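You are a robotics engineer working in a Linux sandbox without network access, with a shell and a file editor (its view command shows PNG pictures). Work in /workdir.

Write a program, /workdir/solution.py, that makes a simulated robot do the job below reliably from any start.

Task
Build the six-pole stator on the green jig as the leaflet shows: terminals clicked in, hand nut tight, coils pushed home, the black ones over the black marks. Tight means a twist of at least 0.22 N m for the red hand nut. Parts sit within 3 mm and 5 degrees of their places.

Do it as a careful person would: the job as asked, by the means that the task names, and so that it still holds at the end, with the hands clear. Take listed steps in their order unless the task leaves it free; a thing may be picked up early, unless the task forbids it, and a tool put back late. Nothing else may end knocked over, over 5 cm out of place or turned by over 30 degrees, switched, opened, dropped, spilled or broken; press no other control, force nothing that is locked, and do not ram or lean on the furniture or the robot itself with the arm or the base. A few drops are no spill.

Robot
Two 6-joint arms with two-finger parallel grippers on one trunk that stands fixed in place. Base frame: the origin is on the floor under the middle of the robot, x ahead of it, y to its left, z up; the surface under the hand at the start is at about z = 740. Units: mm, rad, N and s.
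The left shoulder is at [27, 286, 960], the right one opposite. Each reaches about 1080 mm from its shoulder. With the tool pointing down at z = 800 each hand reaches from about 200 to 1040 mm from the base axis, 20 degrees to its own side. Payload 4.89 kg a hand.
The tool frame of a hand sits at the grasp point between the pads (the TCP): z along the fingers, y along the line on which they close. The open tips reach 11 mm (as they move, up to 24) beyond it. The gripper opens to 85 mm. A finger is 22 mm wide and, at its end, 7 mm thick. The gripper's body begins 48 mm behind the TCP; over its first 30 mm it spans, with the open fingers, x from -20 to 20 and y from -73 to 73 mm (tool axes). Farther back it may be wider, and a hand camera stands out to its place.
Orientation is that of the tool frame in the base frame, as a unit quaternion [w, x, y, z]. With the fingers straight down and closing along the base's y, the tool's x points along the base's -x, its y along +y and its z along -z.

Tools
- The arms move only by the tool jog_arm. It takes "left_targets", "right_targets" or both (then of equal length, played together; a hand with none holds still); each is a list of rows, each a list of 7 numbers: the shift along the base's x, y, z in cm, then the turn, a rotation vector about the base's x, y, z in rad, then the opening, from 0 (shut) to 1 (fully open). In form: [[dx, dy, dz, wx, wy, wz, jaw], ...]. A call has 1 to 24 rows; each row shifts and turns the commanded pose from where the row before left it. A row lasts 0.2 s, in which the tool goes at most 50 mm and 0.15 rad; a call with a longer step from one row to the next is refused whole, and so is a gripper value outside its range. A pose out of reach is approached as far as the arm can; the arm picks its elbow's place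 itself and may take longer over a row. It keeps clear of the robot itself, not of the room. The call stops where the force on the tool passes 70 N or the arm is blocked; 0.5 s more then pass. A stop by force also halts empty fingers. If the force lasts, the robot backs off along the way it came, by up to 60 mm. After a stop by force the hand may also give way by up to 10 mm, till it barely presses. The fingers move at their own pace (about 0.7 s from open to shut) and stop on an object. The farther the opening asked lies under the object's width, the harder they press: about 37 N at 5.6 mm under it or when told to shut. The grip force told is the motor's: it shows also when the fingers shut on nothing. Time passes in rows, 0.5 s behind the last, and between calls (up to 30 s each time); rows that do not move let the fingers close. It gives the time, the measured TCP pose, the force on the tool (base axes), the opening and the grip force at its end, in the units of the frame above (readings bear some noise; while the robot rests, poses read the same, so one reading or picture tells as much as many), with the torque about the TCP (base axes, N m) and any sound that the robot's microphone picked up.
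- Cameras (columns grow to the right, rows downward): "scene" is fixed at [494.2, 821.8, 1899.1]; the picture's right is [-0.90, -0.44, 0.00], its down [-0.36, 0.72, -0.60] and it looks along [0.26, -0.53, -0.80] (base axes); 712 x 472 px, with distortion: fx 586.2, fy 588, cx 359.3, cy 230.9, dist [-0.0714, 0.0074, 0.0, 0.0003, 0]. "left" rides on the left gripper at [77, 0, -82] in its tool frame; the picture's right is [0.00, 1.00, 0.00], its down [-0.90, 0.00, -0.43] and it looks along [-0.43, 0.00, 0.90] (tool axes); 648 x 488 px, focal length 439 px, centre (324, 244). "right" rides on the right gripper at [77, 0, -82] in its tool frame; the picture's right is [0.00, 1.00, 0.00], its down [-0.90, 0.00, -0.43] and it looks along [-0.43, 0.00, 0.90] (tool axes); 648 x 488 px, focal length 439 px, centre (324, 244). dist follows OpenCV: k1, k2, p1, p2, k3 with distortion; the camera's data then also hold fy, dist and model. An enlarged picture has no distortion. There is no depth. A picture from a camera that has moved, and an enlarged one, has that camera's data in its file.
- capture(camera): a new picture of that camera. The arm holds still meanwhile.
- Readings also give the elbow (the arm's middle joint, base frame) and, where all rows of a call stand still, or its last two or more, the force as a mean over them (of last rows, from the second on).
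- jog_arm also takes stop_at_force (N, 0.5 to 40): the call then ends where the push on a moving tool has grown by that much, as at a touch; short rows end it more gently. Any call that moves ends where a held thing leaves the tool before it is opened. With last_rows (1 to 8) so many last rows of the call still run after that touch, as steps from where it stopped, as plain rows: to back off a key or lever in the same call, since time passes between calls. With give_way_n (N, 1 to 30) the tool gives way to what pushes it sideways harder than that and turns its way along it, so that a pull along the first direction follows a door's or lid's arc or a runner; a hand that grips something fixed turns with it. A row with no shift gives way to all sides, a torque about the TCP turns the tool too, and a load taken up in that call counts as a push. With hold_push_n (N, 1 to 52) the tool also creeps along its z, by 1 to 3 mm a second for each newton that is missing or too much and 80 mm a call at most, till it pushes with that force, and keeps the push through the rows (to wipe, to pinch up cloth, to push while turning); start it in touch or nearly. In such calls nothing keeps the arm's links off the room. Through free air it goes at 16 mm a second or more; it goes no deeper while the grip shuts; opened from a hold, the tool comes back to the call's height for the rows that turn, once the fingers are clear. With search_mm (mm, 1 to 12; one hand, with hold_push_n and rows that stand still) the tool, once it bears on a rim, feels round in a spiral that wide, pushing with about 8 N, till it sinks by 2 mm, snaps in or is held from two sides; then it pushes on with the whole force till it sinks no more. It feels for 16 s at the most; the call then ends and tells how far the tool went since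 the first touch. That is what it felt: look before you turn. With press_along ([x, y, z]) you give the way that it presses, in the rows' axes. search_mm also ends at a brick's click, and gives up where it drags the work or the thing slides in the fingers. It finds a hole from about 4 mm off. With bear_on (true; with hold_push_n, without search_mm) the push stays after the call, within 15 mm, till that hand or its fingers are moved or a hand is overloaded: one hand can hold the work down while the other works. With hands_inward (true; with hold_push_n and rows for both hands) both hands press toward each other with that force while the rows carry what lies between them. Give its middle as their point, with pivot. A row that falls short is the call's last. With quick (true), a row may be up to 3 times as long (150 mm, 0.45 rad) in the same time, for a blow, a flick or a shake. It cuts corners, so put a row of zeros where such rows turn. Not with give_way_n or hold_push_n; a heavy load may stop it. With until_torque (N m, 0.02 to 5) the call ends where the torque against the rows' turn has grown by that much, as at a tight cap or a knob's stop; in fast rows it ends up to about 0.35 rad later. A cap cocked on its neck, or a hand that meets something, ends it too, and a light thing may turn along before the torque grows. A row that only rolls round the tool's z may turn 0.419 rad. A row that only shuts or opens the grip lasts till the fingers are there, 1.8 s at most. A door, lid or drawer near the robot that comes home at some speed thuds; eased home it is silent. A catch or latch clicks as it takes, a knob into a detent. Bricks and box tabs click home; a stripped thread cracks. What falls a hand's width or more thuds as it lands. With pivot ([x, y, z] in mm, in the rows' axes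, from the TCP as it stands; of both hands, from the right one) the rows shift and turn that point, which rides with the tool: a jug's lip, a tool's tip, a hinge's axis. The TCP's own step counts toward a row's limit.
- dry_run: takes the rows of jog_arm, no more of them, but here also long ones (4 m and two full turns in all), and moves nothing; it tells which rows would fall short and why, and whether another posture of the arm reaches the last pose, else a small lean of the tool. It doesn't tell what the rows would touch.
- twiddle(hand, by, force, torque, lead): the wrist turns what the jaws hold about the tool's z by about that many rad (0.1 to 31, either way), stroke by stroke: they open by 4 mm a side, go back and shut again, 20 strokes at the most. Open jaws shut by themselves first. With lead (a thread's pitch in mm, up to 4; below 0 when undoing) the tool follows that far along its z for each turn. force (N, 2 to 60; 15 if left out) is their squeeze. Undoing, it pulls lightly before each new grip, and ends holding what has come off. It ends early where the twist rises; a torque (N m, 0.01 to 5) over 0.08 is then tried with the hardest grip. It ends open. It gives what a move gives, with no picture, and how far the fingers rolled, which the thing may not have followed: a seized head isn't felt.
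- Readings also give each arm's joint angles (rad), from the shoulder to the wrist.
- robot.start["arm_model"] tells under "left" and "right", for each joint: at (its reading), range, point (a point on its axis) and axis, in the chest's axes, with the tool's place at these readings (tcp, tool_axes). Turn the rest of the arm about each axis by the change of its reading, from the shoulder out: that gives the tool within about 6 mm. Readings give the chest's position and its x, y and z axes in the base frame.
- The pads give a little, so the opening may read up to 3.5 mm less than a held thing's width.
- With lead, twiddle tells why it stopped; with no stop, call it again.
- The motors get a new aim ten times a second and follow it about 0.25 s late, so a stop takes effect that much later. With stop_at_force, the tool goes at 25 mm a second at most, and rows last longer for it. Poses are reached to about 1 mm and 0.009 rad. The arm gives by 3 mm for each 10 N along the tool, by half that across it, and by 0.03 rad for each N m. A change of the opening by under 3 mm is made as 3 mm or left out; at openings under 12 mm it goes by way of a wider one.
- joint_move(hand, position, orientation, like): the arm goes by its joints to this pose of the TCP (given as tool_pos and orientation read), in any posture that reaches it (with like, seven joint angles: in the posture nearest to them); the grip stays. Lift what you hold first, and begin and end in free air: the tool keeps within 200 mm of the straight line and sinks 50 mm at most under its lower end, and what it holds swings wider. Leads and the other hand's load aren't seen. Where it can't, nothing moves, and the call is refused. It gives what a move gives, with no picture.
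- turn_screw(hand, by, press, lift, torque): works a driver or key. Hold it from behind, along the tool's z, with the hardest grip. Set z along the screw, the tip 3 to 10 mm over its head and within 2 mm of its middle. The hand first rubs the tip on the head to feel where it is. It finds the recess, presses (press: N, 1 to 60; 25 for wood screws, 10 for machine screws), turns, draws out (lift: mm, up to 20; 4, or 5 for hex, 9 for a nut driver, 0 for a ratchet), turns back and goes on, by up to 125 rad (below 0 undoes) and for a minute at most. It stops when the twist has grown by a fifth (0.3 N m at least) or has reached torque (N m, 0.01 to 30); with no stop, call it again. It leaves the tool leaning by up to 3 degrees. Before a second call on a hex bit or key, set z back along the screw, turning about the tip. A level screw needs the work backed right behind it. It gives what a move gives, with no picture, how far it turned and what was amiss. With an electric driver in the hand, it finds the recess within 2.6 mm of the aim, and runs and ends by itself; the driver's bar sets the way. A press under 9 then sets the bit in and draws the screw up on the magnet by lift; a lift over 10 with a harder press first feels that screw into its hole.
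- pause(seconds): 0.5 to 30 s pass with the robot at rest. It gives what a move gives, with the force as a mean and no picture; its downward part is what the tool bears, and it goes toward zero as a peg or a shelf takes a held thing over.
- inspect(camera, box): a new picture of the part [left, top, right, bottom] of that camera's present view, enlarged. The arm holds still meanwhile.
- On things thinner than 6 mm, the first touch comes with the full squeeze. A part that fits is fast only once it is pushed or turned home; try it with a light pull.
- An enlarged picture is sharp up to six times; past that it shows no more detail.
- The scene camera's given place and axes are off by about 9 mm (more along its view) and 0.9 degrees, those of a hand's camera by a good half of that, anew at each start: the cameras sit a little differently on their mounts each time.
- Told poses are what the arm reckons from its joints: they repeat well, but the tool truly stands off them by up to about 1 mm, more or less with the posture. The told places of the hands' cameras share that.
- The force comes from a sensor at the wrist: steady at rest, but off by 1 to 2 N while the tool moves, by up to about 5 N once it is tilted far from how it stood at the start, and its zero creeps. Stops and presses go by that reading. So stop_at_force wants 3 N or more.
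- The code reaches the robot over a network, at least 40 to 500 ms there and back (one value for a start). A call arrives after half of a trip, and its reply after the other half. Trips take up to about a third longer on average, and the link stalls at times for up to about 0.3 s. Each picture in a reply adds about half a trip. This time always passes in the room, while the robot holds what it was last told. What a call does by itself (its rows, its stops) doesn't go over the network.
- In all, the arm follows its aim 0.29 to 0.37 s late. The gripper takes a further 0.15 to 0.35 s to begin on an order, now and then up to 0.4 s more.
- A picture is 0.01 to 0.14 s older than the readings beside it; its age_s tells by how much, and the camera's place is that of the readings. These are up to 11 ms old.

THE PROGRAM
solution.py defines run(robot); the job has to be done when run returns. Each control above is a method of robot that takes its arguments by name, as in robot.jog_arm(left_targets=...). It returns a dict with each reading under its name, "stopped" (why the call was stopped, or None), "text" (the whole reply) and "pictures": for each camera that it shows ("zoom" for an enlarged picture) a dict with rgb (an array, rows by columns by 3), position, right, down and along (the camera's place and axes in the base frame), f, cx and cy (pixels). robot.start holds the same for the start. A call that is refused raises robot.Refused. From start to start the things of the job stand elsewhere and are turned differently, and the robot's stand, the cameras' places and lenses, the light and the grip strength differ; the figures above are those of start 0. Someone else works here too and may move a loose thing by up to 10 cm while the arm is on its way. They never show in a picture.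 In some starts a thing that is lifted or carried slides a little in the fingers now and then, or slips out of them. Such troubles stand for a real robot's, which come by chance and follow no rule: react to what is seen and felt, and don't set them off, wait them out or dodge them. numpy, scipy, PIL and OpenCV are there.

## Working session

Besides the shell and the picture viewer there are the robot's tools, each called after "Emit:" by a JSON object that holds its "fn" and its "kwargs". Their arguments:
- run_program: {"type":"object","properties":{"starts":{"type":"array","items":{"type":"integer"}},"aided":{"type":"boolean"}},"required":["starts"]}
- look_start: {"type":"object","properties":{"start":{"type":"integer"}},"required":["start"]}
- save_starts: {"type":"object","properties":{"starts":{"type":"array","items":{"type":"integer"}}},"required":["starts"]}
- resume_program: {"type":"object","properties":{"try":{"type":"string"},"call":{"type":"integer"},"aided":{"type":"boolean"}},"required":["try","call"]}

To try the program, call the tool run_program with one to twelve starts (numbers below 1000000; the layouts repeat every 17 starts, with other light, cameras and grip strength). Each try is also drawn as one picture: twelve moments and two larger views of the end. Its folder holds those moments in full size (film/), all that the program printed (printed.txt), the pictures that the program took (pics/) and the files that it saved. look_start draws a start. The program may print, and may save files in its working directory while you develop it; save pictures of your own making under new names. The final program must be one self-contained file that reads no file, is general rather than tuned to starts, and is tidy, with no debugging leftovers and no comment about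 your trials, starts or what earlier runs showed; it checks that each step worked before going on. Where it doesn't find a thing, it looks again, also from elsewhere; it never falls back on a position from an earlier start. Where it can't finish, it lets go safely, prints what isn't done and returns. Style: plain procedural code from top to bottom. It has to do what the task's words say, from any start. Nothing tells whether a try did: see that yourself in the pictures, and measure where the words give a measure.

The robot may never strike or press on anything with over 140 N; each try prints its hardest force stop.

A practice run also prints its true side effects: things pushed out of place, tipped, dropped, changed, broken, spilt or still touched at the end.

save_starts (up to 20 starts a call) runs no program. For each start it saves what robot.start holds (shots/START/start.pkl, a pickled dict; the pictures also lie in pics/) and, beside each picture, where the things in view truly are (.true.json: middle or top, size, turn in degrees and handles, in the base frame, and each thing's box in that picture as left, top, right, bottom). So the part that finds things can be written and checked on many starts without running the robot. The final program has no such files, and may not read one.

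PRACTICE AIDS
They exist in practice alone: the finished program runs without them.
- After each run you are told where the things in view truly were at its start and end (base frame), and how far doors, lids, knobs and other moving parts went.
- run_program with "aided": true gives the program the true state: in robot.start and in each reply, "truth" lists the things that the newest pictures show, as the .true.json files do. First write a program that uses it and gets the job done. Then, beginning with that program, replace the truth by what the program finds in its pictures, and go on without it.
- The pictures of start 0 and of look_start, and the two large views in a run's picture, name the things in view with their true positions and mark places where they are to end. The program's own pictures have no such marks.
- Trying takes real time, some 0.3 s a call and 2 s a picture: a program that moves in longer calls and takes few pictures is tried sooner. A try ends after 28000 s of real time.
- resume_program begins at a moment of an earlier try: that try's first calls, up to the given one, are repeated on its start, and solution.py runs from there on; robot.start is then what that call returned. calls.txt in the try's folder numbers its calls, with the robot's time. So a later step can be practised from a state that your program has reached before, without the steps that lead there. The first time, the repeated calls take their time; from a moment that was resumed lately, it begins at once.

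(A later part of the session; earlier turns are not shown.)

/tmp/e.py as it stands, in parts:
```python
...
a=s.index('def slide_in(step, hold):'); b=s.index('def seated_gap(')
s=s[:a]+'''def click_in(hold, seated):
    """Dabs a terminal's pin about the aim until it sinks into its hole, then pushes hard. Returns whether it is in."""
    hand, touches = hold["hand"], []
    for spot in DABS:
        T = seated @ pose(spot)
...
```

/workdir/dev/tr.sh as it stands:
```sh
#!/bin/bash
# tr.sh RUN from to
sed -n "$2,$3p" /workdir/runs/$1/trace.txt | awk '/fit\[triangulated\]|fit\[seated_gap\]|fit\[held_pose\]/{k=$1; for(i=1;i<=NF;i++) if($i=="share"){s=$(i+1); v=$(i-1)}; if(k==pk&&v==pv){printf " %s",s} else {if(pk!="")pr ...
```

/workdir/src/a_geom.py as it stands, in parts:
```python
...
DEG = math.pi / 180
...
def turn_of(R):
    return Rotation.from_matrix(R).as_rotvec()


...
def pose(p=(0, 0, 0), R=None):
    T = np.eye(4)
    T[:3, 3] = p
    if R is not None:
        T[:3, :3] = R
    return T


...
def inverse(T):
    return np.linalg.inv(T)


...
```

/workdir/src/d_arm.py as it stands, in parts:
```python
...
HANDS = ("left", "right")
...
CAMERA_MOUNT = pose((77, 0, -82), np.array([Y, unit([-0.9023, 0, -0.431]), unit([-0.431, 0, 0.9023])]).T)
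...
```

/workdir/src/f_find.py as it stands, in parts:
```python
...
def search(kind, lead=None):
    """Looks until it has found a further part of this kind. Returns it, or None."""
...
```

Emit:
{"fn": "run_program", "kwargs": {"starts": [52,53,54,58,59,69,70,71,72,73], "aided": true}}

```text
start 52: the program ran to its end; ended at 1671 s after 612 calls; force stops 0; side effects: none; picture: runs/039_start52/film.png
truly, at the start (base frame, mm): lamination pack middle [640.0, 185.0, 756.0], turned -78.0 degrees; lamination pack middle [670.0, 330.0, 756.0], turned -110.0 degrees; lamination pack middle [790.0, 245.0, 756.0], turned -82.0 degrees; copper rivet middle [766.0, 147.0, 752.0], turned 19.0 degrees; copper rivet middle [714.0, -83.0, 752.0], turned 23.0 degrees; copper rivet middle [622.0, -83.0, 752.0], turned 18.0 degrees; copper coil middle [842.0, -338.0, 754.0], turned 136.0 degrees; copper coil middle [804.0, -62.0, 754.0], turned -41.0 degrees; black coil middle [515.0, -229.0, 754.0], turned 169.0 degrees; copper coil middle [561.0, -64.0, 754.0], turned 122.0 degrees; copper coil middle [705.0, -218.0, 754.0], turned 1.0 degrees; black coil middle [844.0, -10.0, 754.0], turned 129.0 degrees; terminal plate middle [705.0, -360.0, 757.0], turned -75.0 degrees; clamp collar middle [458.0, -46.0, 750.0], turned -123.0 degrees; brass terminal middle [617.0, -232.0, 744.0], turned -27.0 degrees; brass terminal middle [543.0, 14.0, 744.0], turned 83.0 degrees
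truly, at the end (base frame, mm): lamination pack middle [670.0, 0.0, 791.0], turned -90.0 degrees; lamination pack middle [670.0, 0.0, 782.0], turned -90.0 degrees; lamination pack middle [670.0, 0.0, 787.0], turned -90.0 degrees; copper rivet middle [691.0, 0.0, 786.0], turned 6.0 degrees; copper rivet middle [659.0, 18.0, 786.0], turned 10.0 degrees; copper rivet middle [659.0, -18.0, 786.0], turned 72.0 degrees; copper coil middle [703.0, -19.0, 786.0], turned 150.0 degrees; copper coil middle [637.0, 19.0, 786.0], turned -30.0 degrees; black coil middle [670.0, -38.0, 786.0], turned 90.0 degrees; copper coil middle [703.0, 19.0, 786.0], turned -150.0 degrees; copper coil middle [637.0, -19.0, 786.0], turned 30.0 degrees; black coil middle [670.0, 38.0, 786.0], turned 90.0 degrees; terminal plate middle [670.0, 0.0, 797.0], turned -90.0 degrees; clamp collar middle [669.0, 0.0, 810.0], turned -116.0 degrees; brass terminal middle [680.0, 18.0, 804.0], turned -153.0 degrees; brass terminal middle [648.0, 0.0, 804.0], turned 149.0 degrees
The stator is built.

start 53: the program ran to its end; ended at 1765 s after 687 calls; force stops 0; side effects: none; picture: runs/039_start53/film.png
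truly, at the start (base frame, mm): lamination pack middle [690.0, 235.0, 756.0], turned -78.0 degrees; lamination pack middle [720.0, 380.0, 756.0], turned -110.0 degrees; lamination pack middle [840.0, 295.0, 756.0], turned -82.0 degrees; copper rivet middle [839.0, -228.0, 752.0], turned -44.0 degrees; copper rivet middle [511.0, -6.0, 752.0], turned -69.0 degrees; copper rivet middle [827.0, 2.0, 752.0], turned 179.0 degrees; copper coil middle [750.0, -207.0, 754.0], turned 130.0 degrees; copper coil middle [602.0, 132.0, 754.0], turned -28.0 degrees; black coil middle [882.0, -229.0, 754.0], turned -33.0 degrees; copper coil middle [816.0, 203.0, 754.0], turned 114.0 degrees; copper coil middle [605.0, 29.0, 754.0], turned -94.0 degrees; black coil middle [674.0, -228.0, 754.0], turned -161.0 degrees; terminal plate middle [755.0, -310.0, 757.0], turned -75.0 degrees; clamp collar middle [692.0, -120.0, 750.0], turned -18.0 degrees; brass terminal middle [838.0, 38.0, 744.0], turned -17.0 degrees; brass terminal middle [741.0, 143.0, 744.0], turned -60.0 degrees
truly, at the end (base frame, mm): lamination pack middle [720.0, 50.0, 791.0], turned -90.0 degrees; lamination pack middle [720.0, 50.0, 782.0], turned -90.0 degrees; lamination pack middle [720.0, 50.0, 787.0], turned -90.0 degrees; copper rivet middle [710.0, 68.0, 786.0], turned -65.0 degrees; copper rivet middle [709.0, 32.0, 786.0], turned -19.0 degrees; copper coil middle [753.0, 69.0, 786.0], turned -150.0 degrees; copper coil middle [687.0, 69.0, 786.0], turned -30.0 degrees; black coil middle [720.0, 12.0, 786.0], turned 90.0 degrees; copper coil middle [753.0, 31.0, 786.0], turned 150.0 degrees; copper coil middle [687.0, 31.0, 786.0], turned 30.0 degrees; black coil middle [720.0, 88.0, 786.0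], turned 90.0 degrees; terminal plate middle [720.0, 50.0, 797.0], turned -91.0 degrees; clamp collar middle [721.0, 50.0, 810.0], turned 1.0 degrees; brass terminal middle [730.0, 31.0, 804.0], turned 167.0 degrees; brass terminal middle [698.0, 50.0, 804.0], turned 157.0 degrees; red hand nut middle [720.0, 50.0, 830.0], turned -22.0 degrees
The stator is built.

start 54: the program ran to its end; ended at 1765 s after 621 calls; force stops 0; side effects: none; picture: runs/039_start54/film.png
truly, at the start (base frame, mm): lamination pack middle [640.0, 185.0, 756.0], turned -78.0 degrees; lamination pack middle [670.0, 330.0, 756.0], turned -110.0 degrees; lamination pack middle [790.0, 245.0, 756.0], turned -82.0 degrees; copper rivet middle [778.0, -20.0, 752.0], turned 142.0 degrees; copper rivet middle [858.0, 110.0, 757.0], turned -61.0 degrees; copper rivet middle [845.0, -7.0, 752.0], turned 42.0 degrees; copper coil middle [651.0, -273.0, 754.0], turned 6.0 degrees; copper coil middle [454.0, -238.0, 754.0], turned 157.0 degrees; black coil middle [593.0, -251.0, 754.0], turned 35.0 degrees; copper coil middle [741.0, -290.0, 754.0], turned -69.0 degrees; copper coil middle [843.0, -179.0, 754.0], turned -4.0 degrees; black coil middle [792.0, -430.0, 754.0], turned 64.0 degrees; terminal plate middle [705.0, -360.0, 757.0], turned -75.0 degrees; clamp collar middle [897.0, -319.0, 750.0], turned 134.0 degrees; brass terminal middle [470.0, -178.0, 744.0], turned 72.0 degrees; brass terminal middle [537.0, -322.0, 744.0], turned -59.0 degrees
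truly, at the end (base frame, mm): lamination pack middle [670.0, 0.0, 787.0], turned -90.0 degrees; lamination pack middle [670.0, -1.0, 782.0], turned -90.0 degrees; lamination pack middle [670.0, -1.0, 791.0], turned -90.0 degrees; copper rivet middle [691.0, 0.0, 786.0], turned 141.0 degrees; copper rivet middle [659.0, -19.0, 786.0], turned -21.0 degrees; copper rivet middle [659.0, 18.0, 786.0], turned 6.0 degrees; copper coil middle [637.0, -19.0, 786.0], turned 30.0 degrees; copper coil middle [703.0, 18.0, 786.0], turned -150.0 degrees; black coil middle [670.0, -39.0, 786.0], turned -90.0 degrees; copper coil middle [637.0, 18.0, 786.0], turned -30.0 degrees; copper coil middle [703.0, -19.0, 786.0], turned -30.0 degrees; black coil middle [670.0, 38.0, 786.0], turned 90.0 degrees; terminal plate middle [670.0, 0.0, 797.0], turned -90.0 degrees; clamp collar middle [669.0, 0.0, 810.0], turned 166.0 degrees; brass terminal middle [681.0, 18.0, 804.0], turned -149.0 degrees; brass terminal middle [681.0, -19.0, 804.0], turned 148.0 degrees
The stator is built.

start 58: the program ran to its end; ended at 1762 s after 702 calls; force stops 0; side effects: none; picture: runs/039_start58/film.png
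truly, at the start (base frame, mm): lamination pack middle [790.0, 385.0, 756.0], turned -78.0 degrees; lamination pack middle [820.0, 530.0, 756.0], turned -110.0 degrees; lamination pack middle [940.0, 445.0, 756.0], turned -82.0 degrees; copper rivet middle [871.0, 336.0, 752.0], turned -57.0 degrees; copper rivet middle [710.0, 184.0, 752.0], turned -105.0 degrees; copper rivet middle [940.0, 45.0, 757.0], turned 33.0 degrees; copper coil middle [967.0, -263.0, 754.0], turned 29.0 degrees; copper coil middle [694.0, 297.0, 754.0], turned 25.0 degrees; black coil middle [972.0, 193.0, 754.0], turned -164.0 degrees; copper coil middle [861.0, 23.0, 754.0], turned -167.0 degrees; copper coil middle [699.0, 60.0, 754.0], turned 89.0 degrees; black coil middle [898.0, -78.0, 754.0], turned -122.0 degrees; terminal plate middle [855.0, -160.0, 757.0], turned -75.0 degrees; clamp collar middle [660.0, -84.0, 750.0], turned 117.0 degrees; brass terminal middle [818.0, 42.0, 744.0], turned -131.0 degrees; brass terminal middle [910.0, 333.0, 744.0], turned -26.0 degrees
truly, at the end (base frame, mm): lamination pack middle [820.0, 200.0, 791.0], turned -90.0 degrees; lamination pack middle [821.0, 200.0, 782.0], turned -90.0 degrees; lamination pack middle [820.0, 200.0, 787.0], turned -90.0 degrees; copper rivet middle [810.0, 218.0, 786.0], turned -119.0 degrees; copper rivet middle [809.0, 181.0, 786.0], turned 84.0 degrees; copper coil middle [787.0, 181.0, 786.0], turned -150.0 degrees; copper coil middle [787.0, 219.0, 786.0], turned -30.0 degrees; black coil middle [820.0, 162.0, 786.0], turned -90.0 degrees; copper coil middle [854.0, 181.0, 786.0], turned 150.0 degrees; copper coil middle [854.0, 218.0, 786.0], turned -150.0 degrees; black coil middle [821.0,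 238.0, 786.0], turned 90.0 degrees; terminal plate middle [820.0, 200.0, 797.0], turned -90.0 degrees; clamp collar middle [820.0, 200.0, 810.0], turned 143.0 degrees; brass terminal middle [798.0, 200.0, 804.0], turned 179.0 degrees; brass terminal middle [831.0, 218.0, 804.0], turned -172.0 degrees; red hand nut middle [820.0, 200.0, 830.0], turned -24.0 degrees
The stator is built.

start 59: the program ran to its end; ended at 1861 s after 687 calls; force stops 0; side effects: none; picture: runs/039_start59/film.png
truly, at the start (base frame, mm): lamination pack middle [740.0, 285.0, 756.0], turned -78.0 degrees; lamination pack middle [770.0, 430.0, 756.0], turned -110.0 degrees; lamination pack middle [890.0, 345.0, 756.0], turned -82.0 degrees; copper rivet middle [756.0, -120.0, 752.0], turned 108.0 degrees; copper rivet middle [860.0, 184.0, 752.0], turned -53.0 degrees; copper rivet middle [965.0, 457.0, 752.0], turned -69.0 degrees; copper coil middle [950.0, -261.0, 754.0], turned -46.0 degrees; copper coil middle [901.0, 91.0, 754.0], turned 143.0 degrees; black coil middle [941.0, 9.0, 754.0], turned 10.0 degrees; copper coil middle [846.0, -139.0, 754.0], turned -159.0 degrees; copper coil middle [606.0, -117.0, 754.0], turned -54.0 degrees; black coil middle [643.0, -257.0, 754.0], turned 5.0 degrees; terminal plate middle [806.0, -262.0, 757.0], turned -74.0 degrees; clamp collar middle [894.0, -200.0, 750.0], turned 59.0 degrees; brass terminal middle [862.0, 242.0, 744.0], turned -67.0 degrees; brass terminal middle [963.0, -115.0, 744.0], turned 121.0 degrees
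truly, at the end (base frame, mm): lamination pack middle [770.0, 100.0, 787.0], turned -90.0 degrees; lamination pack middle [770.0, 100.0, 782.0], turned -90.0 degrees; lamination pack middle [770.0, 100.0, 791.0], turned -90.0 degrees; copper rivet middle [760.0, 82.0, 786.0], turned 151.0 degrees; copper rivet middle [791.0, 100.0, 786.0], turned -54.0 degrees; copper rivet middle [759.0, 118.0, 786.0], turned -120.0 degrees; copper coil middle [737.0, 82.0, 786.0], turned 30.0 degrees; copper coil middle [804.0, 119.0, 786.0], turned -150.0 degrees; black coil middle [770.0, 62.0, 786.0], turned 90.0 degrees; copper coil middle [737.0, 119.0, 786.0], turned 150.0 degrees; copper coil middle [803.0, 81.0, 786.0], turned -30.0 degrees; black coil middle [770.0, 138.0, 786.0], turned -90.0 degrees; terminal plate middle [770.0, 100.0, 797.0], turned -89.0 degrees; clamp collar middle [770.0, 100.0, 810.0], turned 77.0 degrees; brass terminal middle [780.0, 119.0, 804.0], turned 147.0 degrees; brass terminal middle [748.0, 100.0, 804.0], turned -179.0 degrees
The stator is built.

start 69: the program ran to its end; ended at 1656 s after 623 calls; force stops 0; side effects: none; picture: runs/039_start69/film.png
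truly, at the start (base frame, mm): lamination pack middle [640.0, 185.0, 756.0], turned -78.0 degrees; lamination pack middle [670.0, 330.0, 756.0], turned -110.0 degrees; lamination pack middle [790.0, 245.0, 756.0], turned -82.0 degrees; copper rivet middle [766.0, 147.0, 752.0], turned 19.0 degrees; copper rivet middle [714.0, -83.0, 752.0], turned 23.0 degrees; copper rivet middle [622.0, -83.0, 752.0], turned 19.0 degrees; copper coil middle [842.0, -338.0, 754.0], turned 136.0 degrees; copper coil middle [804.0, -62.0, 754.0], turned -41.0 degrees; black coil middle [515.0, -229.0, 754.0], turned 169.0 degrees; copper coil middle [561.0, -64.0, 754.0], turned 122.0 degrees; copper coil middle [705.0, -218.0, 754.0], turned 1.0 degrees; black coil middle [844.0, -10.0, 754.0], turned 129.0 degrees; terminal plate middle [705.0, -360.0, 757.0], turned -75.0 degrees; clamp collar middle [458.0, -46.0, 750.0], turned -123.0 degrees; brass terminal middle [617.0, -232.0, 744.0], turned -27.0 degrees; brass terminal middle [543.0, 14.0, 744.0], turned 83.0 degrees
truly, at the end (base frame, mm): lamination pack middle [670.0, 0.0, 791.0], turned -90.0 degrees; lamination pack middle [670.0, 0.0, 782.0], turned -90.0 degrees; lamination pack middle [670.0, 0.0, 787.0], turned -90.0 degrees; copper rivet middle [660.0, 18.0, 786.0], turned 19.0 degrees; copper rivet middle [660.0, -18.0, 786.0], turned 79.0 degrees; copper coil middle [704.0, -19.0, 786.0], turned 150.0 degrees; copper coil middle [704.0, 18.0, 786.0], turned 30.0 degrees; black coil middle [670.0, 38.0, 786.0], turned 90.0 degrees; copper coil middle [637.0, -19.0, 786.0], turned -150.0 degrees; copper coil middle [637.0, 18.0, 786.0], turned -30.0 degrees; black coil middle [670.0, -38.0, 786.0],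 turned 90.0 degrees; terminal plate middle [670.0, 0.0, 797.0], turned -90.0 degrees; clamp collar middle [670.0, 0.0, 810.0], turned -121.0 degrees; brass terminal middle [681.0, 18.0, 804.0], turned -149.0 degrees; brass terminal middle [648.0, 0.0, 804.0], turned 147.0 degrees; brass terminal middle [681.0, -19.0, 804.0], turned 152.0 degrees
The stator is built.

start 70: the program ran to its end; ended at 1775 s after 688 calls; force stops 0; side effects: none; picture: runs/039_start70/film.png
truly, at the start (base frame, mm): lamination pack middle [690.0, 235.0, 756.0], turned -78.0 degrees; lamination pack middle [720.0, 380.0, 756.0], turned -110.0 degrees; lamination pack middle [840.0, 295.0, 756.0], turned -82.0 degrees; copper rivet middle [839.0, -228.0, 752.0], turned -44.0 degrees; copper rivet middle [511.0, -6.0, 752.0], turned -69.0 degrees; copper rivet middle [827.0, 2.0, 752.0], turned 179.0 degrees; copper coil middle [750.0, -207.0, 754.0], turned 130.0 degrees; copper coil middle [602.0, 132.0, 754.0], turned -28.0 degrees; black coil middle [882.0, -229.0, 754.0], turned -33.0 degrees; copper coil middle [816.0, 203.0, 754.0], turned 114.0 degrees; copper coil middle [605.0, 29.0, 754.0], turned -94.0 degrees; black coil middle [674.0, -228.0, 754.0], turned -161.0 degrees; terminal plate middle [755.0, -310.0, 757.0], turned -75.0 degrees; clamp collar middle [692.0, -120.0, 750.0], turned -18.0 degrees; brass terminal middle [838.0, 38.0, 744.0], turned -17.0 degrees; brass terminal middle [741.0, 143.0, 744.0], turned -60.0 degrees
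truly, at the end (base frame, mm): lamination pack middle [720.0, 50.0, 787.0], turned -90.0 degrees; lamination pack middle [720.0, 50.0, 782.0], turned -90.0 degrees; lamination pack middle [720.0, 50.0, 791.0], turned -90.0 degrees; copper rivet middle [709.0, 68.0, 786.0], turned -81.0 degrees; copper rivet middle [710.0, 31.0, 786.0], turned -21.0 degrees; copper coil middle [754.0, 31.0, 786.0], turned 150.0 degrees; copper coil middle [687.0, 69.0, 786.0], turned -30.0 degrees; black coil middle [721.0, 88.0, 786.0], turned 90.0 degrees; copper coil middle [687.0, 31.0, 786.0], turned -150.0 degrees; copper coil middle [754.0, 69.0, 786.0], turned 30.0 degrees; black coil middle [721.0, 11.0, 786.0], turned 90.0 degrees; terminal plate middle [720.0, 50.0, 797.0], turned -89.0 degrees; clamp collar middle [720.0, 50.0, 810.0], turned -1.0 degrees; brass terminal middle [698.0, 49.0, 804.0], turned 151.0 degrees; brass terminal middle [731.0, 31.0, 804.0], turned 134.0 degrees; red hand nut middle [720.0, 50.0, 830.0], turned -18.0 degrees
The stator is built.

start 71: the program ran to its end; ended at 675 s after 256 calls; force stops 0; side effects: none; picture: runs/039_start71/film.png
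truly, at the start (base frame, mm): lamination pack middle [640.0, 185.0, 756.0], turned -78.0 degrees; lamination pack middle [670.0, 330.0, 756.0], turned -110.0 degrees; lamination pack middle [790.0, 245.0, 756.0], turned -82.0 degrees; copper rivet middle [778.0, -20.0, 752.0], turned 142.0 degrees; copper rivet middle [858.0, 110.0, 757.0], turned -61.0 degrees; copper rivet middle [845.0, -7.0, 752.0], turned 42.0 degrees; copper coil middle [651.0, -273.0, 754.0], turned 6.0 degrees; copper coil middle [454.0, -238.0, 754.0], turned 157.0 degrees; black coil middle [593.0, -251.0, 754.0], turned 35.0 degrees; copper coil middle [741.0, -290.0, 754.0], turned -69.0 degrees; copper coil middle [843.0, -179.0, 754.0], turned -4.0 degrees; black coil middle [792.0, -430.0, 754.0], turned 64.0 degrees; terminal plate middle [705.0, -360.0, 757.0], turned -75.0 degrees; clamp collar middle [897.0, -319.0, 750.0], turned 134.0 degrees; brass terminal middle [470.0, -178.0, 744.0], turned 72.0 degrees; brass terminal middle [537.0, -322.0, 744.0], turned -59.0 degrees
truly, at the end (base frame, mm): lamination pack middle [640.0, 185.0, 756.0], turned -78.0 degrees; lamination pack middle [672.0, 330.0, 756.0], turned -110.0 degrees; lamination pack middle [790.0, 245.0, 756.0], turned -82.0 degrees; copper coil middle [651.0, -273.0, 754.0], turned 6.0 degrees; copper coil middle [454.0, -238.0, 754.0], turned 157.0 degrees; black coil middle [593.0, -251.0, 754.0], turned 35.0 degrees; copper coil middle [741.0, -290.0, 754.0], turned -69.0 degrees; copper coil middle [843.0, -179.0, 754.0], turned -4.0 degrees; black coil middle [792.0, -430.0, 754.0], turned 64.0 degrees; terminal plate middle [705.0, -360.0, 757.0], turned -75.0 degrees; clamp collar middle [897.0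, -319.0, 750.0], turned 134.0 degrees; brass terminal middle [470.0, -178.0, 744.0], turned 72.0 degrees; brass terminal middle [537.0, -322.0, 744.0], turned -59.0 degrees; brass terminal middle [802.0, -361.0, 744.0], turned -123.0 degrees; red hand nut middle [487.0, -64.0, 750.0], turned 107.0 degrees; magnet cage middle [670.0, -750.0, 753.0], turned -90.0 degrees
Not done: 3 x pack not fitted; 3 x rivet not fitted; 1 x plate not fitted; 3 x terminal not fitted; 1 x collar not fitted; 1 x nut not fitted; 2 x black coil not fitted; 4 x copper coil not fitted

start 72: the program ran to its end; ended at 1837 s after 650 calls; force stops 0; side effects: none; picture: runs/039_start72/film.png
truly, at the start (base frame, mm): lamination pack middle [690.0, 235.0, 756.0], turned -78.0 degrees; lamination pack middle [720.0, 380.0, 756.0], turned -110.0 degrees; lamination pack middle [840.0, 295.0, 756.0], turned -82.0 degrees; copper rivet middle [896.0, 101.0, 757.0], turned -117.0 degrees; copper rivet middle [635.0, 107.0, 752.0], turned -28.0 degrees; copper rivet middle [749.0, -143.0, 752.0], turned 78.0 degrees; copper coil middle [595.0, -31.0, 754.0], turned -125.0 degrees; copper coil middle [513.0, -116.0, 754.0], turned 58.0 degrees; black coil middle [915.0, -313.0, 754.0], turned 13.0 degrees; copper coil middle [567.0, 111.0, 754.0], turned 80.0 degrees; copper coil middle [874.0, -45.0, 754.0], turned -57.0 degrees; black coil middle [742.0, -233.0, 754.0], turned 49.0 degrees; terminal plate middle [755.0, -310.0, 757.0], turned -75.0 degrees; clamp collar middle [635.0, -125.0, 750.0], turned 127.0 degrees; brass terminal middle [935.0, -155.0, 744.0], turned 40.0 degrees; brass terminal middle [674.0, -72.0, 744.0], turned 160.0 degrees
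truly, at the end (base frame, mm): lamination pack middle [720.0, 50.0, 787.0], turned -90.0 degrees; lamination pack middle [720.0, 50.0, 782.0], turned -90.0 degrees; lamination pack middle [720.0, 50.0, 791.0], turned -90.0 degrees; copper rivet middle [710.0, 32.0, 786.0], turned -53.0 degrees; copper rivet middle [710.0, 68.0, 786.0], turned -42.0 degrees; copper rivet middle [742.0, 50.0, 786.0], turned 94.0 degrees; copper coil middle [754.0, 31.0, 786.0], turned 150.0 degrees; copper coil middle [687.0, 69.0, 786.0], turned 150.0 degrees; black coil middle [720.0, 88.0, 786.0], turned 90.0 degrees; copper coil middle [753.0, 69.0, 786.0], turned -150.0 degrees; copper coil middle [687.0, 31.0, 786.0], turned 30.0 degrees; black coil middle [721.0, 12.0, 786.0], turned 90.0 degrees; terminal plate middle [720.0, 50.0, 797.0], turned -90.0 degrees; clamp collar middle [719.0, 50.0, 810.0], turned 150.0 degrees; brass terminal middle [699.0, 50.0, 804.0], turned -123.0 degrees; brass terminal middle [731.0, 68.0, 804.0], turned -152.0 degrees
The stator is built.

start 73: the program ran to its end; ended at 1599 s after 635 calls; force stops 0; side effects: none; picture: runs/039_start73/film.png
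truly, at the start (base frame, mm): lamination pack middle [690.0, 335.0, 756.0], turned -78.0 degrees; lamination pack middle [720.0, 480.0, 756.0], turned -110.0 degrees; lamination pack middle [840.0, 395.0, 756.0], turned -82.0 degrees; copper rivet middle [747.0, -5.0, 752.0], turned -129.0 degrees; copper rivet middle [612.0, 204.0, 752.0], turned 101.0 degrees; copper rivet middle [829.0, 126.0, 752.0], turned 1.0 degrees; copper coil middle [590.0, 39.0, 754.0], turned 23.0 degrees; copper coil middle [889.0, -151.0, 754.0], turned 53.0 degrees; black coil middle [665.0, -82.0, 754.0], turned -24.0 degrees; copper coil middle [856.0, -269.0, 754.0], turned -5.0 degrees; copper coil middle [599.0, 253.0, 754.0], turned -123.0 degrees; black coil middle [939.0, -148.0, 754.0], turned -59.0 degrees; terminal plate middle [753.0, -211.0, 757.0], turned -79.0 degrees; clamp collar middle [853.0, 67.0, 750.0], turned -12.0 degrees; brass terminal middle [705.0, -10.0, 744.0], turned 146.0 degrees; brass terminal middle [742.0, 43.0, 744.0], turned -124.0 degrees
truly, at the end (base frame, mm): lamination pack middle [720.0, 150.0, 787.0], turned -90.0 degrees; lamination pack middle [720.0, 150.0, 782.0], turned -90.0 degrees; lamination pack middle [720.0, 150.0, 791.0], turned -90.0 degrees; copper rivet middle [709.0, 169.0, 786.0], turned -136.0 degrees; copper rivet middle [709.0, 132.0, 786.0], turned 134.0 degrees; copper rivet middle [741.0, 150.0, 786.0], turned 7.0 degrees; copper coil middle [753.0, 169.0, 786.0], turned 30.0 degrees; copper coil middle [686.0, 169.0, 786.0], turned -30.0 degrees; black coil middle [720.0, 112.0, 786.0], turned -90.0 degrees; copper coil middle [687.0, 131.0, 786.0], turned 30.0 degrees; copper coil middle [754.0, 132.0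, 786.0], turned 150.0 degrees; black coil middle [720.0, 188.0, 786.0], turned -90.0 degrees; terminal plate middle [720.0, 150.0, 797.0], turned -90.0 degrees; clamp collar middle [720.0, 150.0, 810.0], turned -28.0 degrees; brass terminal middle [730.0, 169.0, 804.0], turned -148.0 degrees; brass terminal middle [730.0, 131.0, 804.0], turned 148.0 degrees
The stator is built.
```

```bash
cd /workdir; python3 dev/sum.py runs/039_start*/ | grep -v "stops so far" | grep -v "build pl/" | grep -v "seated_gap (1\." | cut -c1-150 | grep -v "\[0:pack\]"; dev/tr.sh 039_start71 1 70 200
```

```text
== runs/039_start52/ The stator is built.
 L610 [11:nut] < pick_up False cpu0
 L611 [11:nut] > search nut [ 986.98 -258.51  751.64] t=936.5 call=390
== runs/039_start53/ The stator is built.
 L347 [7:terminal] ! plan <terminal [741.6 144.5 744.3] up[ 1. -0. -0.] s1.00 rise0.20> rel [ 21.  93. -36.] shift pl/0244.pkl
 L475 [8:terminal] < pick_up False cpu0
 L476 [8:terminal] > search terminal [838.87  39.79 744.35] t=671.5 call=301
 L484 [8:terminal] < stray_on_work <terminal [875.1  80.3 744.3] up[ 1.  0. -0.] s1.00 rise0.24> cpu19
 L799 [11:nut] #457 jog_arm left pos[686.0, -17.7, 852.6] open 23.8 row 4 left: the held thing left the tool
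 L802 [11:nut] < slide_in False cpu0
 L803 [11:nut] > search nut [686.69 -16.82 832.51] t=1038.4 call=458
 L806 [11:nut] < stray_on_work None cpu18
== runs/039_start54/ The stator is built.
== runs/039_start58/ The stator is built.
 L1085 [17:copper coil] #630 jog_arm right pos[869.9, -72.0, 828.0] open 16.7 row 9 right: the held thing left the tool
 L1088 [17:copper coil] < slide_in False cpu1
 L1089 [17:copper coil] > search copper coil [873.84 -68.89 808.46] t=1597.5 call=631
== runs/039_start59/ The stator is built.
 L537 [9:terminal] < pick_up False cpu0
 L538 [9:terminal] > search terminal [ 964.36 -114.53  745.85] t=804.4 call=335
 L810 [13:black coil] > search black coil t=1393.8 call=504
 L813 [13:black coil] < stray_on_work None cpu1
== runs/039_start69/ The stator is built.
== runs/039_start70/ The stator is built.
 L136 [2:pack] #120 jog_arm left pos[720.5, 49.2, 827.4] open 54.4 row 16 left: the held thing left the tool
 L139 [2:pack] < slide_in False cpu0
 L147 [2:pack] < seated_gap None cpu0
 L154 [2:pack] < seated_gap None cpu0
 L161 [2:pack] < seated_gap None cpu0
 L168 [2:pack] < seated_gap None cpu0
 L169 [2:pack] < finish False cpu1
 L170 [2:pack] > search pack [720.57  48.41 807.63] t=303.7 call=132
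 L178 [2:pack] < stray_on_work <pack [718.2  53.4 799.9] up[ 0.25 -0.01  0.97] s1.00 rise0.00> cpu66
 L190 [2:pack] #150 jog_arm left pos[720.1, 50.1, 898.8] open 54.4 row 7 left: the held thing left the tool
 L193 [2:pack] < slide_in False cpu0
 L201 [2:pack] < seated_gap None cpu0
 L208 [2:pack] < seated_gap None cpu0
 L215 [2:pack] < seated_gap None cpu0
 L222 [2:pack] < seated_gap None cpu0
 L223 [2:pack] < finish False cpu1
 L224 [2:pack] > search pack [720.45  49.14 879.01] t=403.4 call=162
 L232 [2:pack] < stray_on_work <pack [723.5  54.9 800.7] up[ 0.18 -0.09  0.98] s1.00 rise0.00> cpu78
 L689 [9:terminal] ! plan <terminal [740.8 142.4 745. ] up[ 1.  0. -0.] s1.00 rise0.22> rel [ 21.  93. -36.] shift pl/0388.pkl
== runs/039_start71/ Not done: 3 x pack not fitted; 3 x rivet not fitted; 1 x plate not fitted; 3 x terminal not fitted; 1 x collar not fitted; 1 x nu
== runs/039_start72/ The stator is built.
 L192 [3:rivet] < seated_gap (2.02, 0.01) cpu0
 L811 [14:copper coil] < pick_up False cpu0
 L812 [14:copper coil] > search copper coil [594.17 -29.98 755.39] t=1486.9 call=518
== runs/039_start73/ The stator is built.
> locate_jig t=0.0 call=0
< locate_jig True cpu11
> survey t=85.8 call=34
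 fixture JIG [668.25   0.52 780.84] r[ -0.  -0. -90.]
 fixture LEAFLET [899.25   8.86 740.53] r[0.  0.  0.9]
 fixture RACK [ 772.91 -149.13  740.33] r[ 0.  -0.  -0.1]
 fixture RACK [828.28  85.62 740.63] r[-0.  -0.  -0.1]
 fixture WALL [1093.25    0.52  740.84] r[0. 0. 0.]
 fixture PEDESTAL [668.22 330.66 740.84] r[0. 0. 0.]
 fixture PEDESTAL [637.72 185.69 740.84] r[0. 0. 0.]
 fixture PEDESTAL [787.54 245.63 740.84] r[0. 0. 0.]
 fixture PEDESTAL [ 702.73 -359.25  740.84] r[0. 0. 0.]
< survey None cpu19
known <pack [668.2 330.7 757.2] up[-0.  0.  1.] s0.97 rise0.00>
known <rivet [858.6 110.5 752.8] up[ 0. -0.  1.] s0.89 rise0.00>
known <pack [637.7 185.7 757.1] up[-0.  0.  1.] s0.85 rise0.00>
known <pack [787.5 245.6 757.1] up[-0.  0.  1.] s0.86 rise0.00>
known <nut [485.5 -62.9 751.3] up[-0. -0.  1.] s0.90 rise0.00>
known <rivet [843.1  -6.  752.7] up[0.01 0.   1.  ] s0.90 rise0.00>
known <rivet [775.9 -18.9 752.8] up[0. 0. 1.] s0.89 rise0.00>
known <collar [ 895.2 -318.2  750.8] up[-0. -0.  1.] s0.88 rise0.00>
known <black coil [ 790.2 -428.7  755.3] up[-0. -0.  1.] s0.98 rise0.00>
known <copper coil [ 451.8 -236.8  755.3] up[-0.  0.  1.] s0.85 rise0.00>
known <terminal [ 468.5 -176.8  745.2] up[ 1. -0.  0.] s0.91 rise0.00>
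known <terminal [ 534.9 -321.   745.2] up[ 1. -0.  0.] s0.86 rise0.00>
known <black coil [ 591.2 -250.3  755.3] up[ 0. -0.  1.] s0.86 rise0.00>
known <plate [ 702.7 -359.2  758. ] up[ 0. -0.  1.] s0.89 rise0.00>
known <copper coil [ 649.3 -272.3  755.3] up[0. 0. 1.] s0.85 rise0.00>
known <copper coil [ 738.9 -289.3  755.4] up[ 0. -0.  1.] s0.81 rise0.00>
known <copper coil [ 841.4 -178.1  755.3] up[-0.  0.  1.] s0.84 rise0.00>
known <terminal [ 800.1 -360.2  745.2] up[1. 0. 0.] s0.86 rise0.00>
> do_step <step pack [0. 0. 0.]> t=125.5 call=51
 > examine <pack [668.2 330.7 757.2] up[-0.  0.  1.] s0.97 rise0.00> t=165.4 call=59
   fit[triangulated] v28 0.89 0.89 0.89 0.89 0.89
 < examine <pack [668.1 330.3 757.1] up[ 0. -0.  1.] s1.00 rise0.16> cpu4
 < best_move (<left w64.6 o77.6 c0.2 tilt0 tool[668. 330. 772.] G[ 0.   0.  17.6]>, <left w64.6 o77.6 c0.0 tilt0 tool[668.   1. 800.] G[ 0.   0.  17.6]>) cpu0
 > pick_up <pack [668.1 330.3 757.1] up[ 0. -0.  1.] s1.00 rise0.16> <left w64.6 o77.6 c0.2 tilt0 tool[668. 330. 772.] G[ 0.   0.  17.6]> t=177.7 call=64
  #67 left {'sf': 5.0} pos[668.7, 331.6, 775.3] F[-0.3, -0.2, 0.7] open 78.5 g0.0  
  #68 left {} pos[669.1, 330.9, 778.5] F[-1.4, -1.1, 6.8] open 54.7 g2.2  
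  #69 left {} pos[669.0, 330.9, 778.6] F[0.2, 0.0, -0.4] open 78.5 g0.2  
 < pick_up False cpu0
 > search pack [669.   330.13 755.86] t=197.3 call=70
  > examine <pack [668.7 331.5 757.1] up[-0. -0.  1.] s0.88 rise0.00> t=200.6 call=72
   fit[triangulated] v33 0.89 0.89 0.89 0.89 0.89
  < examine <pack [668.8 331.4 757.1] up[ 0. -0.  1.] s1.00 rise-0.03> cpu4
 < search <pack [668.8 331.4 757.1] up[ 0. -0.  1.] s1.00 rise-0.03> cpu5
 < best_move (<left w64.6 o77.6 c0.0 tilt0 tool[669. 331. 772.] G[ 0.   0.  17.6]>, <left w64.6 o77.6 c0.2 tilt0 tool[668.   1. 800.] G[ 0.   0.  17.6]>) cpu0
 > pick_up <pack [668.8 331.4 757.1] up[ 0. -0.  1.] s1.00 rise-0.03> <left w64.6 o77.6 c0.0 tilt0 tool[669. 331. 772.] G[ 0.   0.  17.6]> t=211.1 call=77
  #80 left {'sf': 5.0} pos[668.2, 330.9, 775.6] F[-0.5, 0.4, 0.6] open 78.5 g0.2  
  #81 left {} pos[668.9, 330.5, 778.4] F[0.2, 0.5, 7.6] open 54.7 g0.6  
  #82 left {} pos[668.9, 330.5, 778.5] F[0.4, 0.2, 0.3] open 78.5 g0.1  
 < pick_up False cpu0
 > search pack [669.18 330.93 755.86] t=229.7 call=83
  > examine <pack [669.2 331.1 757.1] up[-0. -0.  1.] s0.89 rise0.00> t=232.5 call=85
   fit[triangulated] v38 0.91 0.91 0.91 0.91 0.91
  < examine <pack [669.4 331.1 757.1] up[-0.  0.  1.] s1.00 rise-0.50> cpu4
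```

```bash
cd /workdir && cat src/e_survey.py; python3 - <<'E'
import pickle,glob,numpy as np,re
np.set_printoptions(precision=2,suppress=True,linewidth=200)
from scipy.spatial.transform import Rotation as R
for d in sorted(glob.glob('runs/03[69]_start*')):
    st=pickle.load(open(d+'/st/00.pkl','rb')); a=st['arms']['left']
    l=[x for x in open(d+'/trace.txt') if "'stop_at_force': 5.0" in x][0]
    print(d[5:],'tab %.1f'%st['table'],'shift',a['shift'],'bias',a['bias'],'mount',a['mount'][:3,3],'Rb',st['arms']['right']['bias'],re.search(r'pos\[.*?, .*?, (.*?)\]',l)[1])
E
```

```text
# ----------------------------------------------------------------------------
# Finding the jig, and by it how the hand cameras truly sit.
# ----------------------------------------------------------------------------

# Spots of the table to look at for the jig, and the camera's roll, lean and swing for the views all round it.
TABLE_SPOTS = [(700, 100), (780, 200), (620, 0), (780, -100), (600, 300), (600, -280), (800, 420), (800, -380),
               (450, 0)]
ROUND_VIEWS = [(0, -0.3, 0), (-1.2, 0, 0), (-2.2, 0.3, 0), (0, 0.6, 0.5), (0, 0.6, -0.5), (1.2, 0, 0), (2.2, 0.3, 0)]


def nearer_hand(point):
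    return min(HANDS, key=lambda hand: math.dist(arms[hand]["base"], point))


def view_from_above(point, distance=390.0, lean=0.0, swing=0.0):
    """A whole view of this point, or None if no hand can take one."""
    for hand in (nearer_hand(point), other(nearer_hand(point))):
        T = viewing_pose(hand, point, distance, 0.0, lean, swing)
        if T is not None:
            travel(hand, T, FULL_OPENING)
            return look(hand)
    return None


def table_relative(view):
    """The picture's colours as multiples of the table's."""
    if "relative" not in view:
        image = smooth_image(view) + 1
        sample = image[::4, ::4].reshape(-1, 3)
        sample = sample[(sample.min(1) > 0.62 * sample.max(1)) & (sample.sum(1) >= np.median(sample.sum(1)))]
        view["relative"] = image / (np.median(sample, 0) if len(sample) > 50 else 150.0).astype(np.float32)
    return view["relative"]


def blobs(view, mask, height):
    """Place, on a level plane, and seen area in square mm of each patch of the mask."""
    _, _, sizes, middles = cv2.connectedComponentsWithStats(mask.astype(np.uint8))
    found = []
    for size, middle in zip(sizes[1:, cv2.CC_STAT_AREA], middles[1:]):
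        point = point_at(view, middle, height)
        if size >= 8 and np.linalg.norm(point - eye_of(view)) < 620:
            found.append((point, size * (project(view, point)[1] / view["f"]) ** 2))
    return found


def best_of(fits):
    """Of pairs of pose and share, the one with the largest share."""
    return max(fits, key=lambda result: result[1], default=(None, 0.0))


def rough_jig(view):
    """The jig's rough pose, maybe a half turn off, if a whole view shows it; or None."""
    red, green, blue = table_relative(view).transpose(2, 0, 1)
    for point, area in blobs(view, (green > 1.25 * red) & (green > 1.08 * blue), cell["table"] + 12):
        if 11000 < area < 28000:
            seat = np.r_[point[:2], cell["table"] + JIG_HEIGHT]
            results = seek(view, JIG, [pose(seat) @ spin(a * DEG) for a in range(0, 360, 4)], 35, 1.2)
            T, share = best_of(fit([view], JIG, T, (15, 15, 15, 0.02, 0.02, 0.1), (4, 3, 2, 1.2, 0.8))
                               for _, T in results[:4])
            if share > 0.6:
                return pose(point_at(view, project(view, T[:3, 3])[0], seat[2]), T[:3, :3])
    return None


def jig_in(view, rough):
    """The jig's pose as a close view shows it, and how well. The camera may be nearer or farther than it is told."""
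    sight = unit(rough[:3, 3] - eye_of(view))
    guesses = [shifted(rough, along * sight) @ spin(a * DEG) for along in range(-24, 25, 8) for a in (-3, 0, 3)]
    return best_of(fit([view], JIG, T, (15, 15, 15, 0.03, 0.03, 0.05), (3, 2, 1.2, 0.7, 0.4, 0.3))
                   for _, T in seek(view, JIG, guesses, 25)[:3])


def views_round(hand, point):
    """Close views of the jig at this point from several sides."""
    poses = [viewing_pose(hand, point, 260, *angles) for angles in ROUND_VIEWS]
    poses = [T for T in poses if T is not None and place(T, (0, 0, 11))[2] > cell["table"] + JIG_HEIGHT + 85]
    return [look(hand, point, 80) for T in poses if travel(hand, T, FULL_OPENING)]


def calibrate(hand, rough):
    """Looks at the jig from several sides and works out where the camera sits. Returns the jig's pose or None."""
    views = views_round(hand, place(rough, (0, 0, -5)))
    either_way = [([jig_in(view, jig) for view in views], jig) for jig in (rough, rough @ spin(math.pi))]
    fits, jig = max(either_way, key=lambda way: sum(share for _, share in way[0]))
    seen = [(view["tool"], inverse(view["T"]) @ T) for view, (T, share) in zip(views, fits) if share > 0.6]
    if len(seen) < 4:
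        return None

    def unpack(x):
        return pose(x[:3], turn(x[3:6])), jig @ pose(x[6:9], turn(x[9:12]))

    def misses(x):
        mount, T = unpack(x)
        errors = [inverse(T) @ tool @ CAMERA_MOUNT @ mount @ in_camera for tool, in_camera in seen]
        errors = [np.r_[E[:3, 3], 150 * turn_of(E[:3, :3])] / 0.2 for E in errors]
        return np.concatenate(errors + [x[:3] / 6, x[3:6] / 0.01])

    solved = least_squares(misses, np.zeros(12), loss="soft_l1")
    solved = least_squares(misses, solved.x, loss="cauchy", f_scale=2.0)
    arms[hand]["mount"], T = unpack(solved.x)
    return T


def locate_jig():
    """Looks over the table until it has found the jig and both arms agree on its place. Returns whether they do."""
    for x, y in TABLE_SPOTS:
        view = view_from_above(np.array([x, y, cell["table"]]), 430)
        rough = view and rough_jig(view)
        by_right = None if rough is None else calibrate("right", rough)
        by_left = None if by_right is None else calibrate("left", by_right)
        if by_left is not None and gap(by_left, by_right)[0] < 8 and gap(by_left, by_right)[1] < 3 * DEG:
            cell["jig"] = pose(by_left[:3, 3]) @ spin(math.atan2(by_left[1, 0], by_left[0, 0]))
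            cell["table"] = by_left[2, 3] - JIG_HEIGHT
            arms["right"]["shift"] = (by_left - by_right)[:3, 3]
            return True
    return False
036_start44 tab 740.4 shift [0. 0. 0.] bias [ 0.72 -0.69 -0.31] mount [ 0.61 -5.68  0.13] Rb [ 0.55 -0.27 -0.81] 770.8
036_start51 tab 741.3 shift [0. 0. 0.] bias [-0.94 -0.41  0.55] mount [ 2.11  2.82 -5.09] Rb [-0.86 -0.76  0.38] 772.0
036_start57 tab 741.2 shift [0. 0. 0.] bias [ 1.15 -0.65  0.42] mount [-2.31 -0.94 -1.04] Rb [1.48 0.03 0.85] 772.3
036_start60 tab 741.3 shift [0. 0. 0.] bias [0.62 1.12 0.27] mount [-4.58 -2.94  1.49] Rb [0.6  1.55 0.92] 772.3
036_start61 tab 740.2 shift [0. 0. 0.] bias [1.84 0.01 0.61] mount [ 0.72 -2.56  1.02] Rb [ 0.35 -0.58 -0.6 ] 771.0
036_start62 tab 740.7 shift [0. 0. 0.] bias [ 0.55 -1.09  0.55] mount [ 2.65 -1.28 -4.18] Rb [-0.4  -1.63 -1.11] 771.3
036_start63 tab 741.1 shift [0. 0. 0.] bias [-0.67 -0.02 -0.01] mount [-1.12  2.97 -6.79] Rb [-0.79 -0.43  0.39] 772.0
036_start64 tab 741.1 shift [0. 0. 0.] bias [-0.98  0.76  0.31] mount [-4.16  1.   -8.59] Rb [-1.3   0.95  0.46] 772.0
036_start65 tab 740.7 shift [0. 0. 0.] bias [ 0.3  -1.55  0.22] mount [-1.44  1.94 -1.67] Rb [ 0.16 -1.54 -0.05] 771.2
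036_start66 tab 740.8 shift [0. 0. 0.] bias [ 0.66 -1.12  0.32] mount [-1.15  3.57 -0.04] Rb [ 0.26 -0.52  1.15] 771.8
039_start52 tab 741.1 shift [0. 0. 0.] bias [-0.15 -1.34  0.24] mount [ -0.68  -0.04 -11.04] Rb [ 0.4  -1.58  0.23] 772.6
039_start53 tab 739.9 shift [0. 0. 0.] bias [0.68 0.71 0.42] mount [ 2.45 -3.55  6.72] Rb [ 1.12  1.   -0.39] 770.1
039_start54 tab 741.2 shift [0. 0. 0.] bias [-0.62 -1.12  0.02] mount [ 0.82 -3.53  4.14] Rb [ 0.   -2.04  0.35] 772.4
039_start58 tab 739.9 shift [0. 0. 0.] bias [ 1.18 -0.11  0.36] mount [ 4.75 -0.37 -7.27] Rb [-0.47  0.3  -0.46] 770.9
039_start59 tab 741.4 shift [0. 0. 0.] bias [ 0.39  0.84 -0.05] mount [1.32 6.76 1.38] Rb [1.35 1.33 1.4 ] 772.2
039_start69 tab 741.3 shift [0. 0. 0.] bias [-1.11  0.43 -0.  ] mount [ -2.05   0.43 -11.88] Rb [-0.6  -0.54  1.03] 772.8
039_start70 tab 740.6 shift [0. 0. 0.] bias [ 0.47 -0.91  0.27] mount [ 0.46 -8.94 -1.43] Rb [ 0.43 -0.8  -1.35] 771.7
039_start71 tab 740.8 shift [0. 0. 0.] bias [ 0.01 -0.57 -2.93] mount [  3.08   0.85 -16.04] Rb [-1.04  0.52  0.52] 775.3
039_start72 tab 740.9 shift [0. 0. 0.] bias [-0.62  0.88  0.02] mount [ -4.42  -4.64 -12.03] Rb [-0.15  1.26 -0.23] 771.7
039_start73 tab 741.2 shift [0. 0. 0.] bias [-1.08  0.61  0.14] mount [-0.1   1.98  6.9 ] Rb [-1.31  0.12  0.31] 772.6
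```

```bash
cd /workdir && ls shots | tr '\n' ' '; cat > /tmp/t3.py <<'E'
exec(open('/workdir/dev/lg.py').read())
np.set_printoptions(precision=2,suppress=True,linewidth=200)
import os
for d in sorted(glob.glob('shots/*'),key=lambda d:int(d.split('/')[1])):
    if int(d.split('/')[1])<int(sys.argv[1]): continue
    s=pickle.load(open(d+'/start.pkl','rb')); out=[]
    for h in HANDS:
        w,x,y,z=s[h+'_orientation']; T=pose(s[h+'_tool_pos'],Rotation.from_quat([x,y,z,w]).as_matrix()); p=s['pictures'][h]
        C=pose(p['position'],np.array([p['right'],p['down'],p['along']]).T); E=inverse(T)@C
        out+=[E[:3,3],(turn_of(E[:3,:3]@CAMERA_MOUNT[:3,:3].T)/DEG),round(p['f'])]
    print(d,*out)
E
```

```text
0 1 10 11 12 13 14 15 16 2 3 4 5 6 7 8 9 
```

Emit:
{"fn": "save_starts", "kwargs": {"starts": [71,72,73,54,52,53,69,70,58,59]}}

```text
shots/71: start.pkl, pics/000_scene.true.json, pics/000_right.true.json, pics/000_left.true.json
shots/72: start.pkl, pics/000_scene.true.json, pics/000_right.true.json, pics/000_left.true.json
shots/73: start.pkl, pics/000_scene.true.json, pics/000_right.true.json, pics/000_left.true.json
shots/54: start.pkl, pics/000_scene.true.json, pics/000_right.true.json, pics/000_left.true.json
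shots/52: start.pkl, pics/000_scene.true.json, pics/000_right.true.json, pics/000_left.true.json
shots/53: start.pkl, pics/000_scene.true.json, pics/000_right.true.json, pics/000_left.true.json
shots/69: start.pkl, pics/000_scene.true.json, pics/000_right.true.json, pics/000_left.true.json
shots/70: start.pkl, pics/000_scene.true.json, pics/000_right.true.json, pics/000_left.true.json
shots/58: start.pkl, pics/000_scene.true.json, pics/000_right.true.json, pics/000_left.true.json
shots/59: start.pkl, pics/000_scene.true.json, pics/000_right.true.json, pics/000_left.true.json
```

```bash
cd /workdir && python3 /tmp/t3.py 0
```

```text
shots/0 [ 76.1   1.3 -82. ] [-0.02  0.01 -0.01] 439 [ 75.7  -0.2 -81.4] [-0.03 -0.02 -0.01] 439
shots/1 [ 76.63  -1.11 -82.35] [ 0.03  0.09 -0.12] 439 [ 77.8   -0.76 -81.5 ] [ 0.03  0.03 -0.11] 439
shots/2 [ 77.26   1.1  -82.25] [ 0.06 -0.03  0.01] 439 [ 75.86   0.9  -81.45] [ 0.05 -0.04 -0.04] 439
shots/3 [ 77.53   0.9  -82.66] [0.01 0.1  0.02] 439 [ 76.1   1.3 -81.4] [-0.02  0.03  0.02] 439
shots/4 [ 76.26  -0.7  -82.15] [-0.02  0.01  0.07] 439 [ 77.8   -1.16 -81.5 ] [-0.02  0.02  0.04] 439
shots/5 [ 76.3   0.9 -82.1] [-0.06 -0.07  0.01] 439 [ 76.    -0.45 -81.6 ] [-0.08  0.01 -0.06] 439
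shots/6 [ 75.7  -0.4 -82.3] [0.06 0.06 0.08] 439 [ 77.13  -1.22 -81.65] [ 0.02  0.1  -0.01] 439
shots/7 [ 77.6   0.5 -82.1] [-0.01  0.08 -0.09] 439 [ 76.5    0.89 -81.5 ] [-0.04  0.1  -0.06] 439
shots/8 [ 76.5   1.  -82.4] [-0.05  0.    0.  ] 439 [ 75.3  -0.1 -81.7] [-0.04  0.04 -0.02] 439
shots/9 [ 76.8   1.2 -82.2] [-0.02 -0.02  0.1 ] 439 [ 77.2   0.6 -81.1] [-0.01 -0.02  0.09] 439
shots/10 [ 76.8  -1.6 -82.4] [ 0.03  0.09 -0.02] 439 [ 78.3   -0.54 -81.4 ] [ 0.04  0.12 -0.03] 439
shots/11 [ 78.   -0.6 -82.1] [ 0.04 -0.02  0.07] 439 [ 77.8   0.8 -81.8] [0.05 0.05 0.06] 439
shots/12 [ 78.    -0.16 -82.2 ] [0.02 0.03 0.02] 439 [ 77.2   1.1 -81.7] [-0.03  0.05  0.06] 439
shots/13 [ 77.24   1.3  -82.45] [ 0.04  0.11 -0.02] 439 [ 76.    1.2 -81.7] [ 0.02  0.06 -0.04] 439
shots/14 [ 75.8  -0.6 -82.3] [0.05 0.07 0.03] 439 [ 76.74  -1.3  -81.65] [0.03 0.1  0.01] 439
shots/15 [ 76.24   0.45 -82.45] [-0.06 -0.   -0.08] 439 [ 76.04  -0.39 -81.75] [0.03 0.01 0.03] 439
shots/16 [ 75.9  -0.3 -82.2] [ 0.13  0.08 -0.03] 439 [ 76.63  -1.49 -81.46] [ 0.14  0.16 -0.09] 439
shots/52 [ 76.7  -1.2 -82.6] [-0.02  0.08  0.12] 439 [ 78.   -0.5 -81.4] [0.   0.08 0.1 ] 439
shots/53 [ 76.    1.1 -82.4] [-0.    0.01  0.09] 439 [ 75.6  -0.2 -81.4] [ 0.   -0.01  0.06] 439
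shots/54 [ 77.5   -0.95 -82.1 ] [ 0.03 -0.01 -0.  ] 439 [ 78.2    0.09 -81.7 ] [-0.04 -0.01  0.12] 439
shots/58 [ 75.67   0.25 -82.35] [ 0.13 -0.01 -0.06] 439 [ 76.5   -0.89 -81.6 ] [ 0.14 -0.01 -0.01] 439
shots/59 [ 76.54   1.2  -82.05] [-0.03  0.01  0.08] 439 [ 75.8  -0.5 -81.7] [ 0.   -0.02  0.07] 439
shots/69 [ 77.7   0.4 -82.3] [0.06 0.09 0.07] 439 [ 76.6   1.3 -81.8] [0.02 0.08 0.07] 439
shots/70 [ 76.7  -1.1 -82.3] [ 0.    0.01 -0.1 ] 439 [ 78.   -0.4 -81.3] [ 0.06  0.   -0.1 ] 439
shots/71 [ 77.    0.5 -79.4] [-0.01  0.1   0.02] 439 [ 76.9   1.5 -81.6] [-0.06  0.08  0.  ] 439
shots/72 [ 77.3   0.8 -82.3] [0.01 0.06 0.03] 439 [ 76.2    0.81 -81.5 ] [ 0.01  0.04 -0.03] 439
shots/73 [ 78.    0.4 -82.3] [ 0.06  0.09 -0.04] 439 [ 77.1   1.5 -81.7] [ 0.03  0.06 -0.06] 439
```

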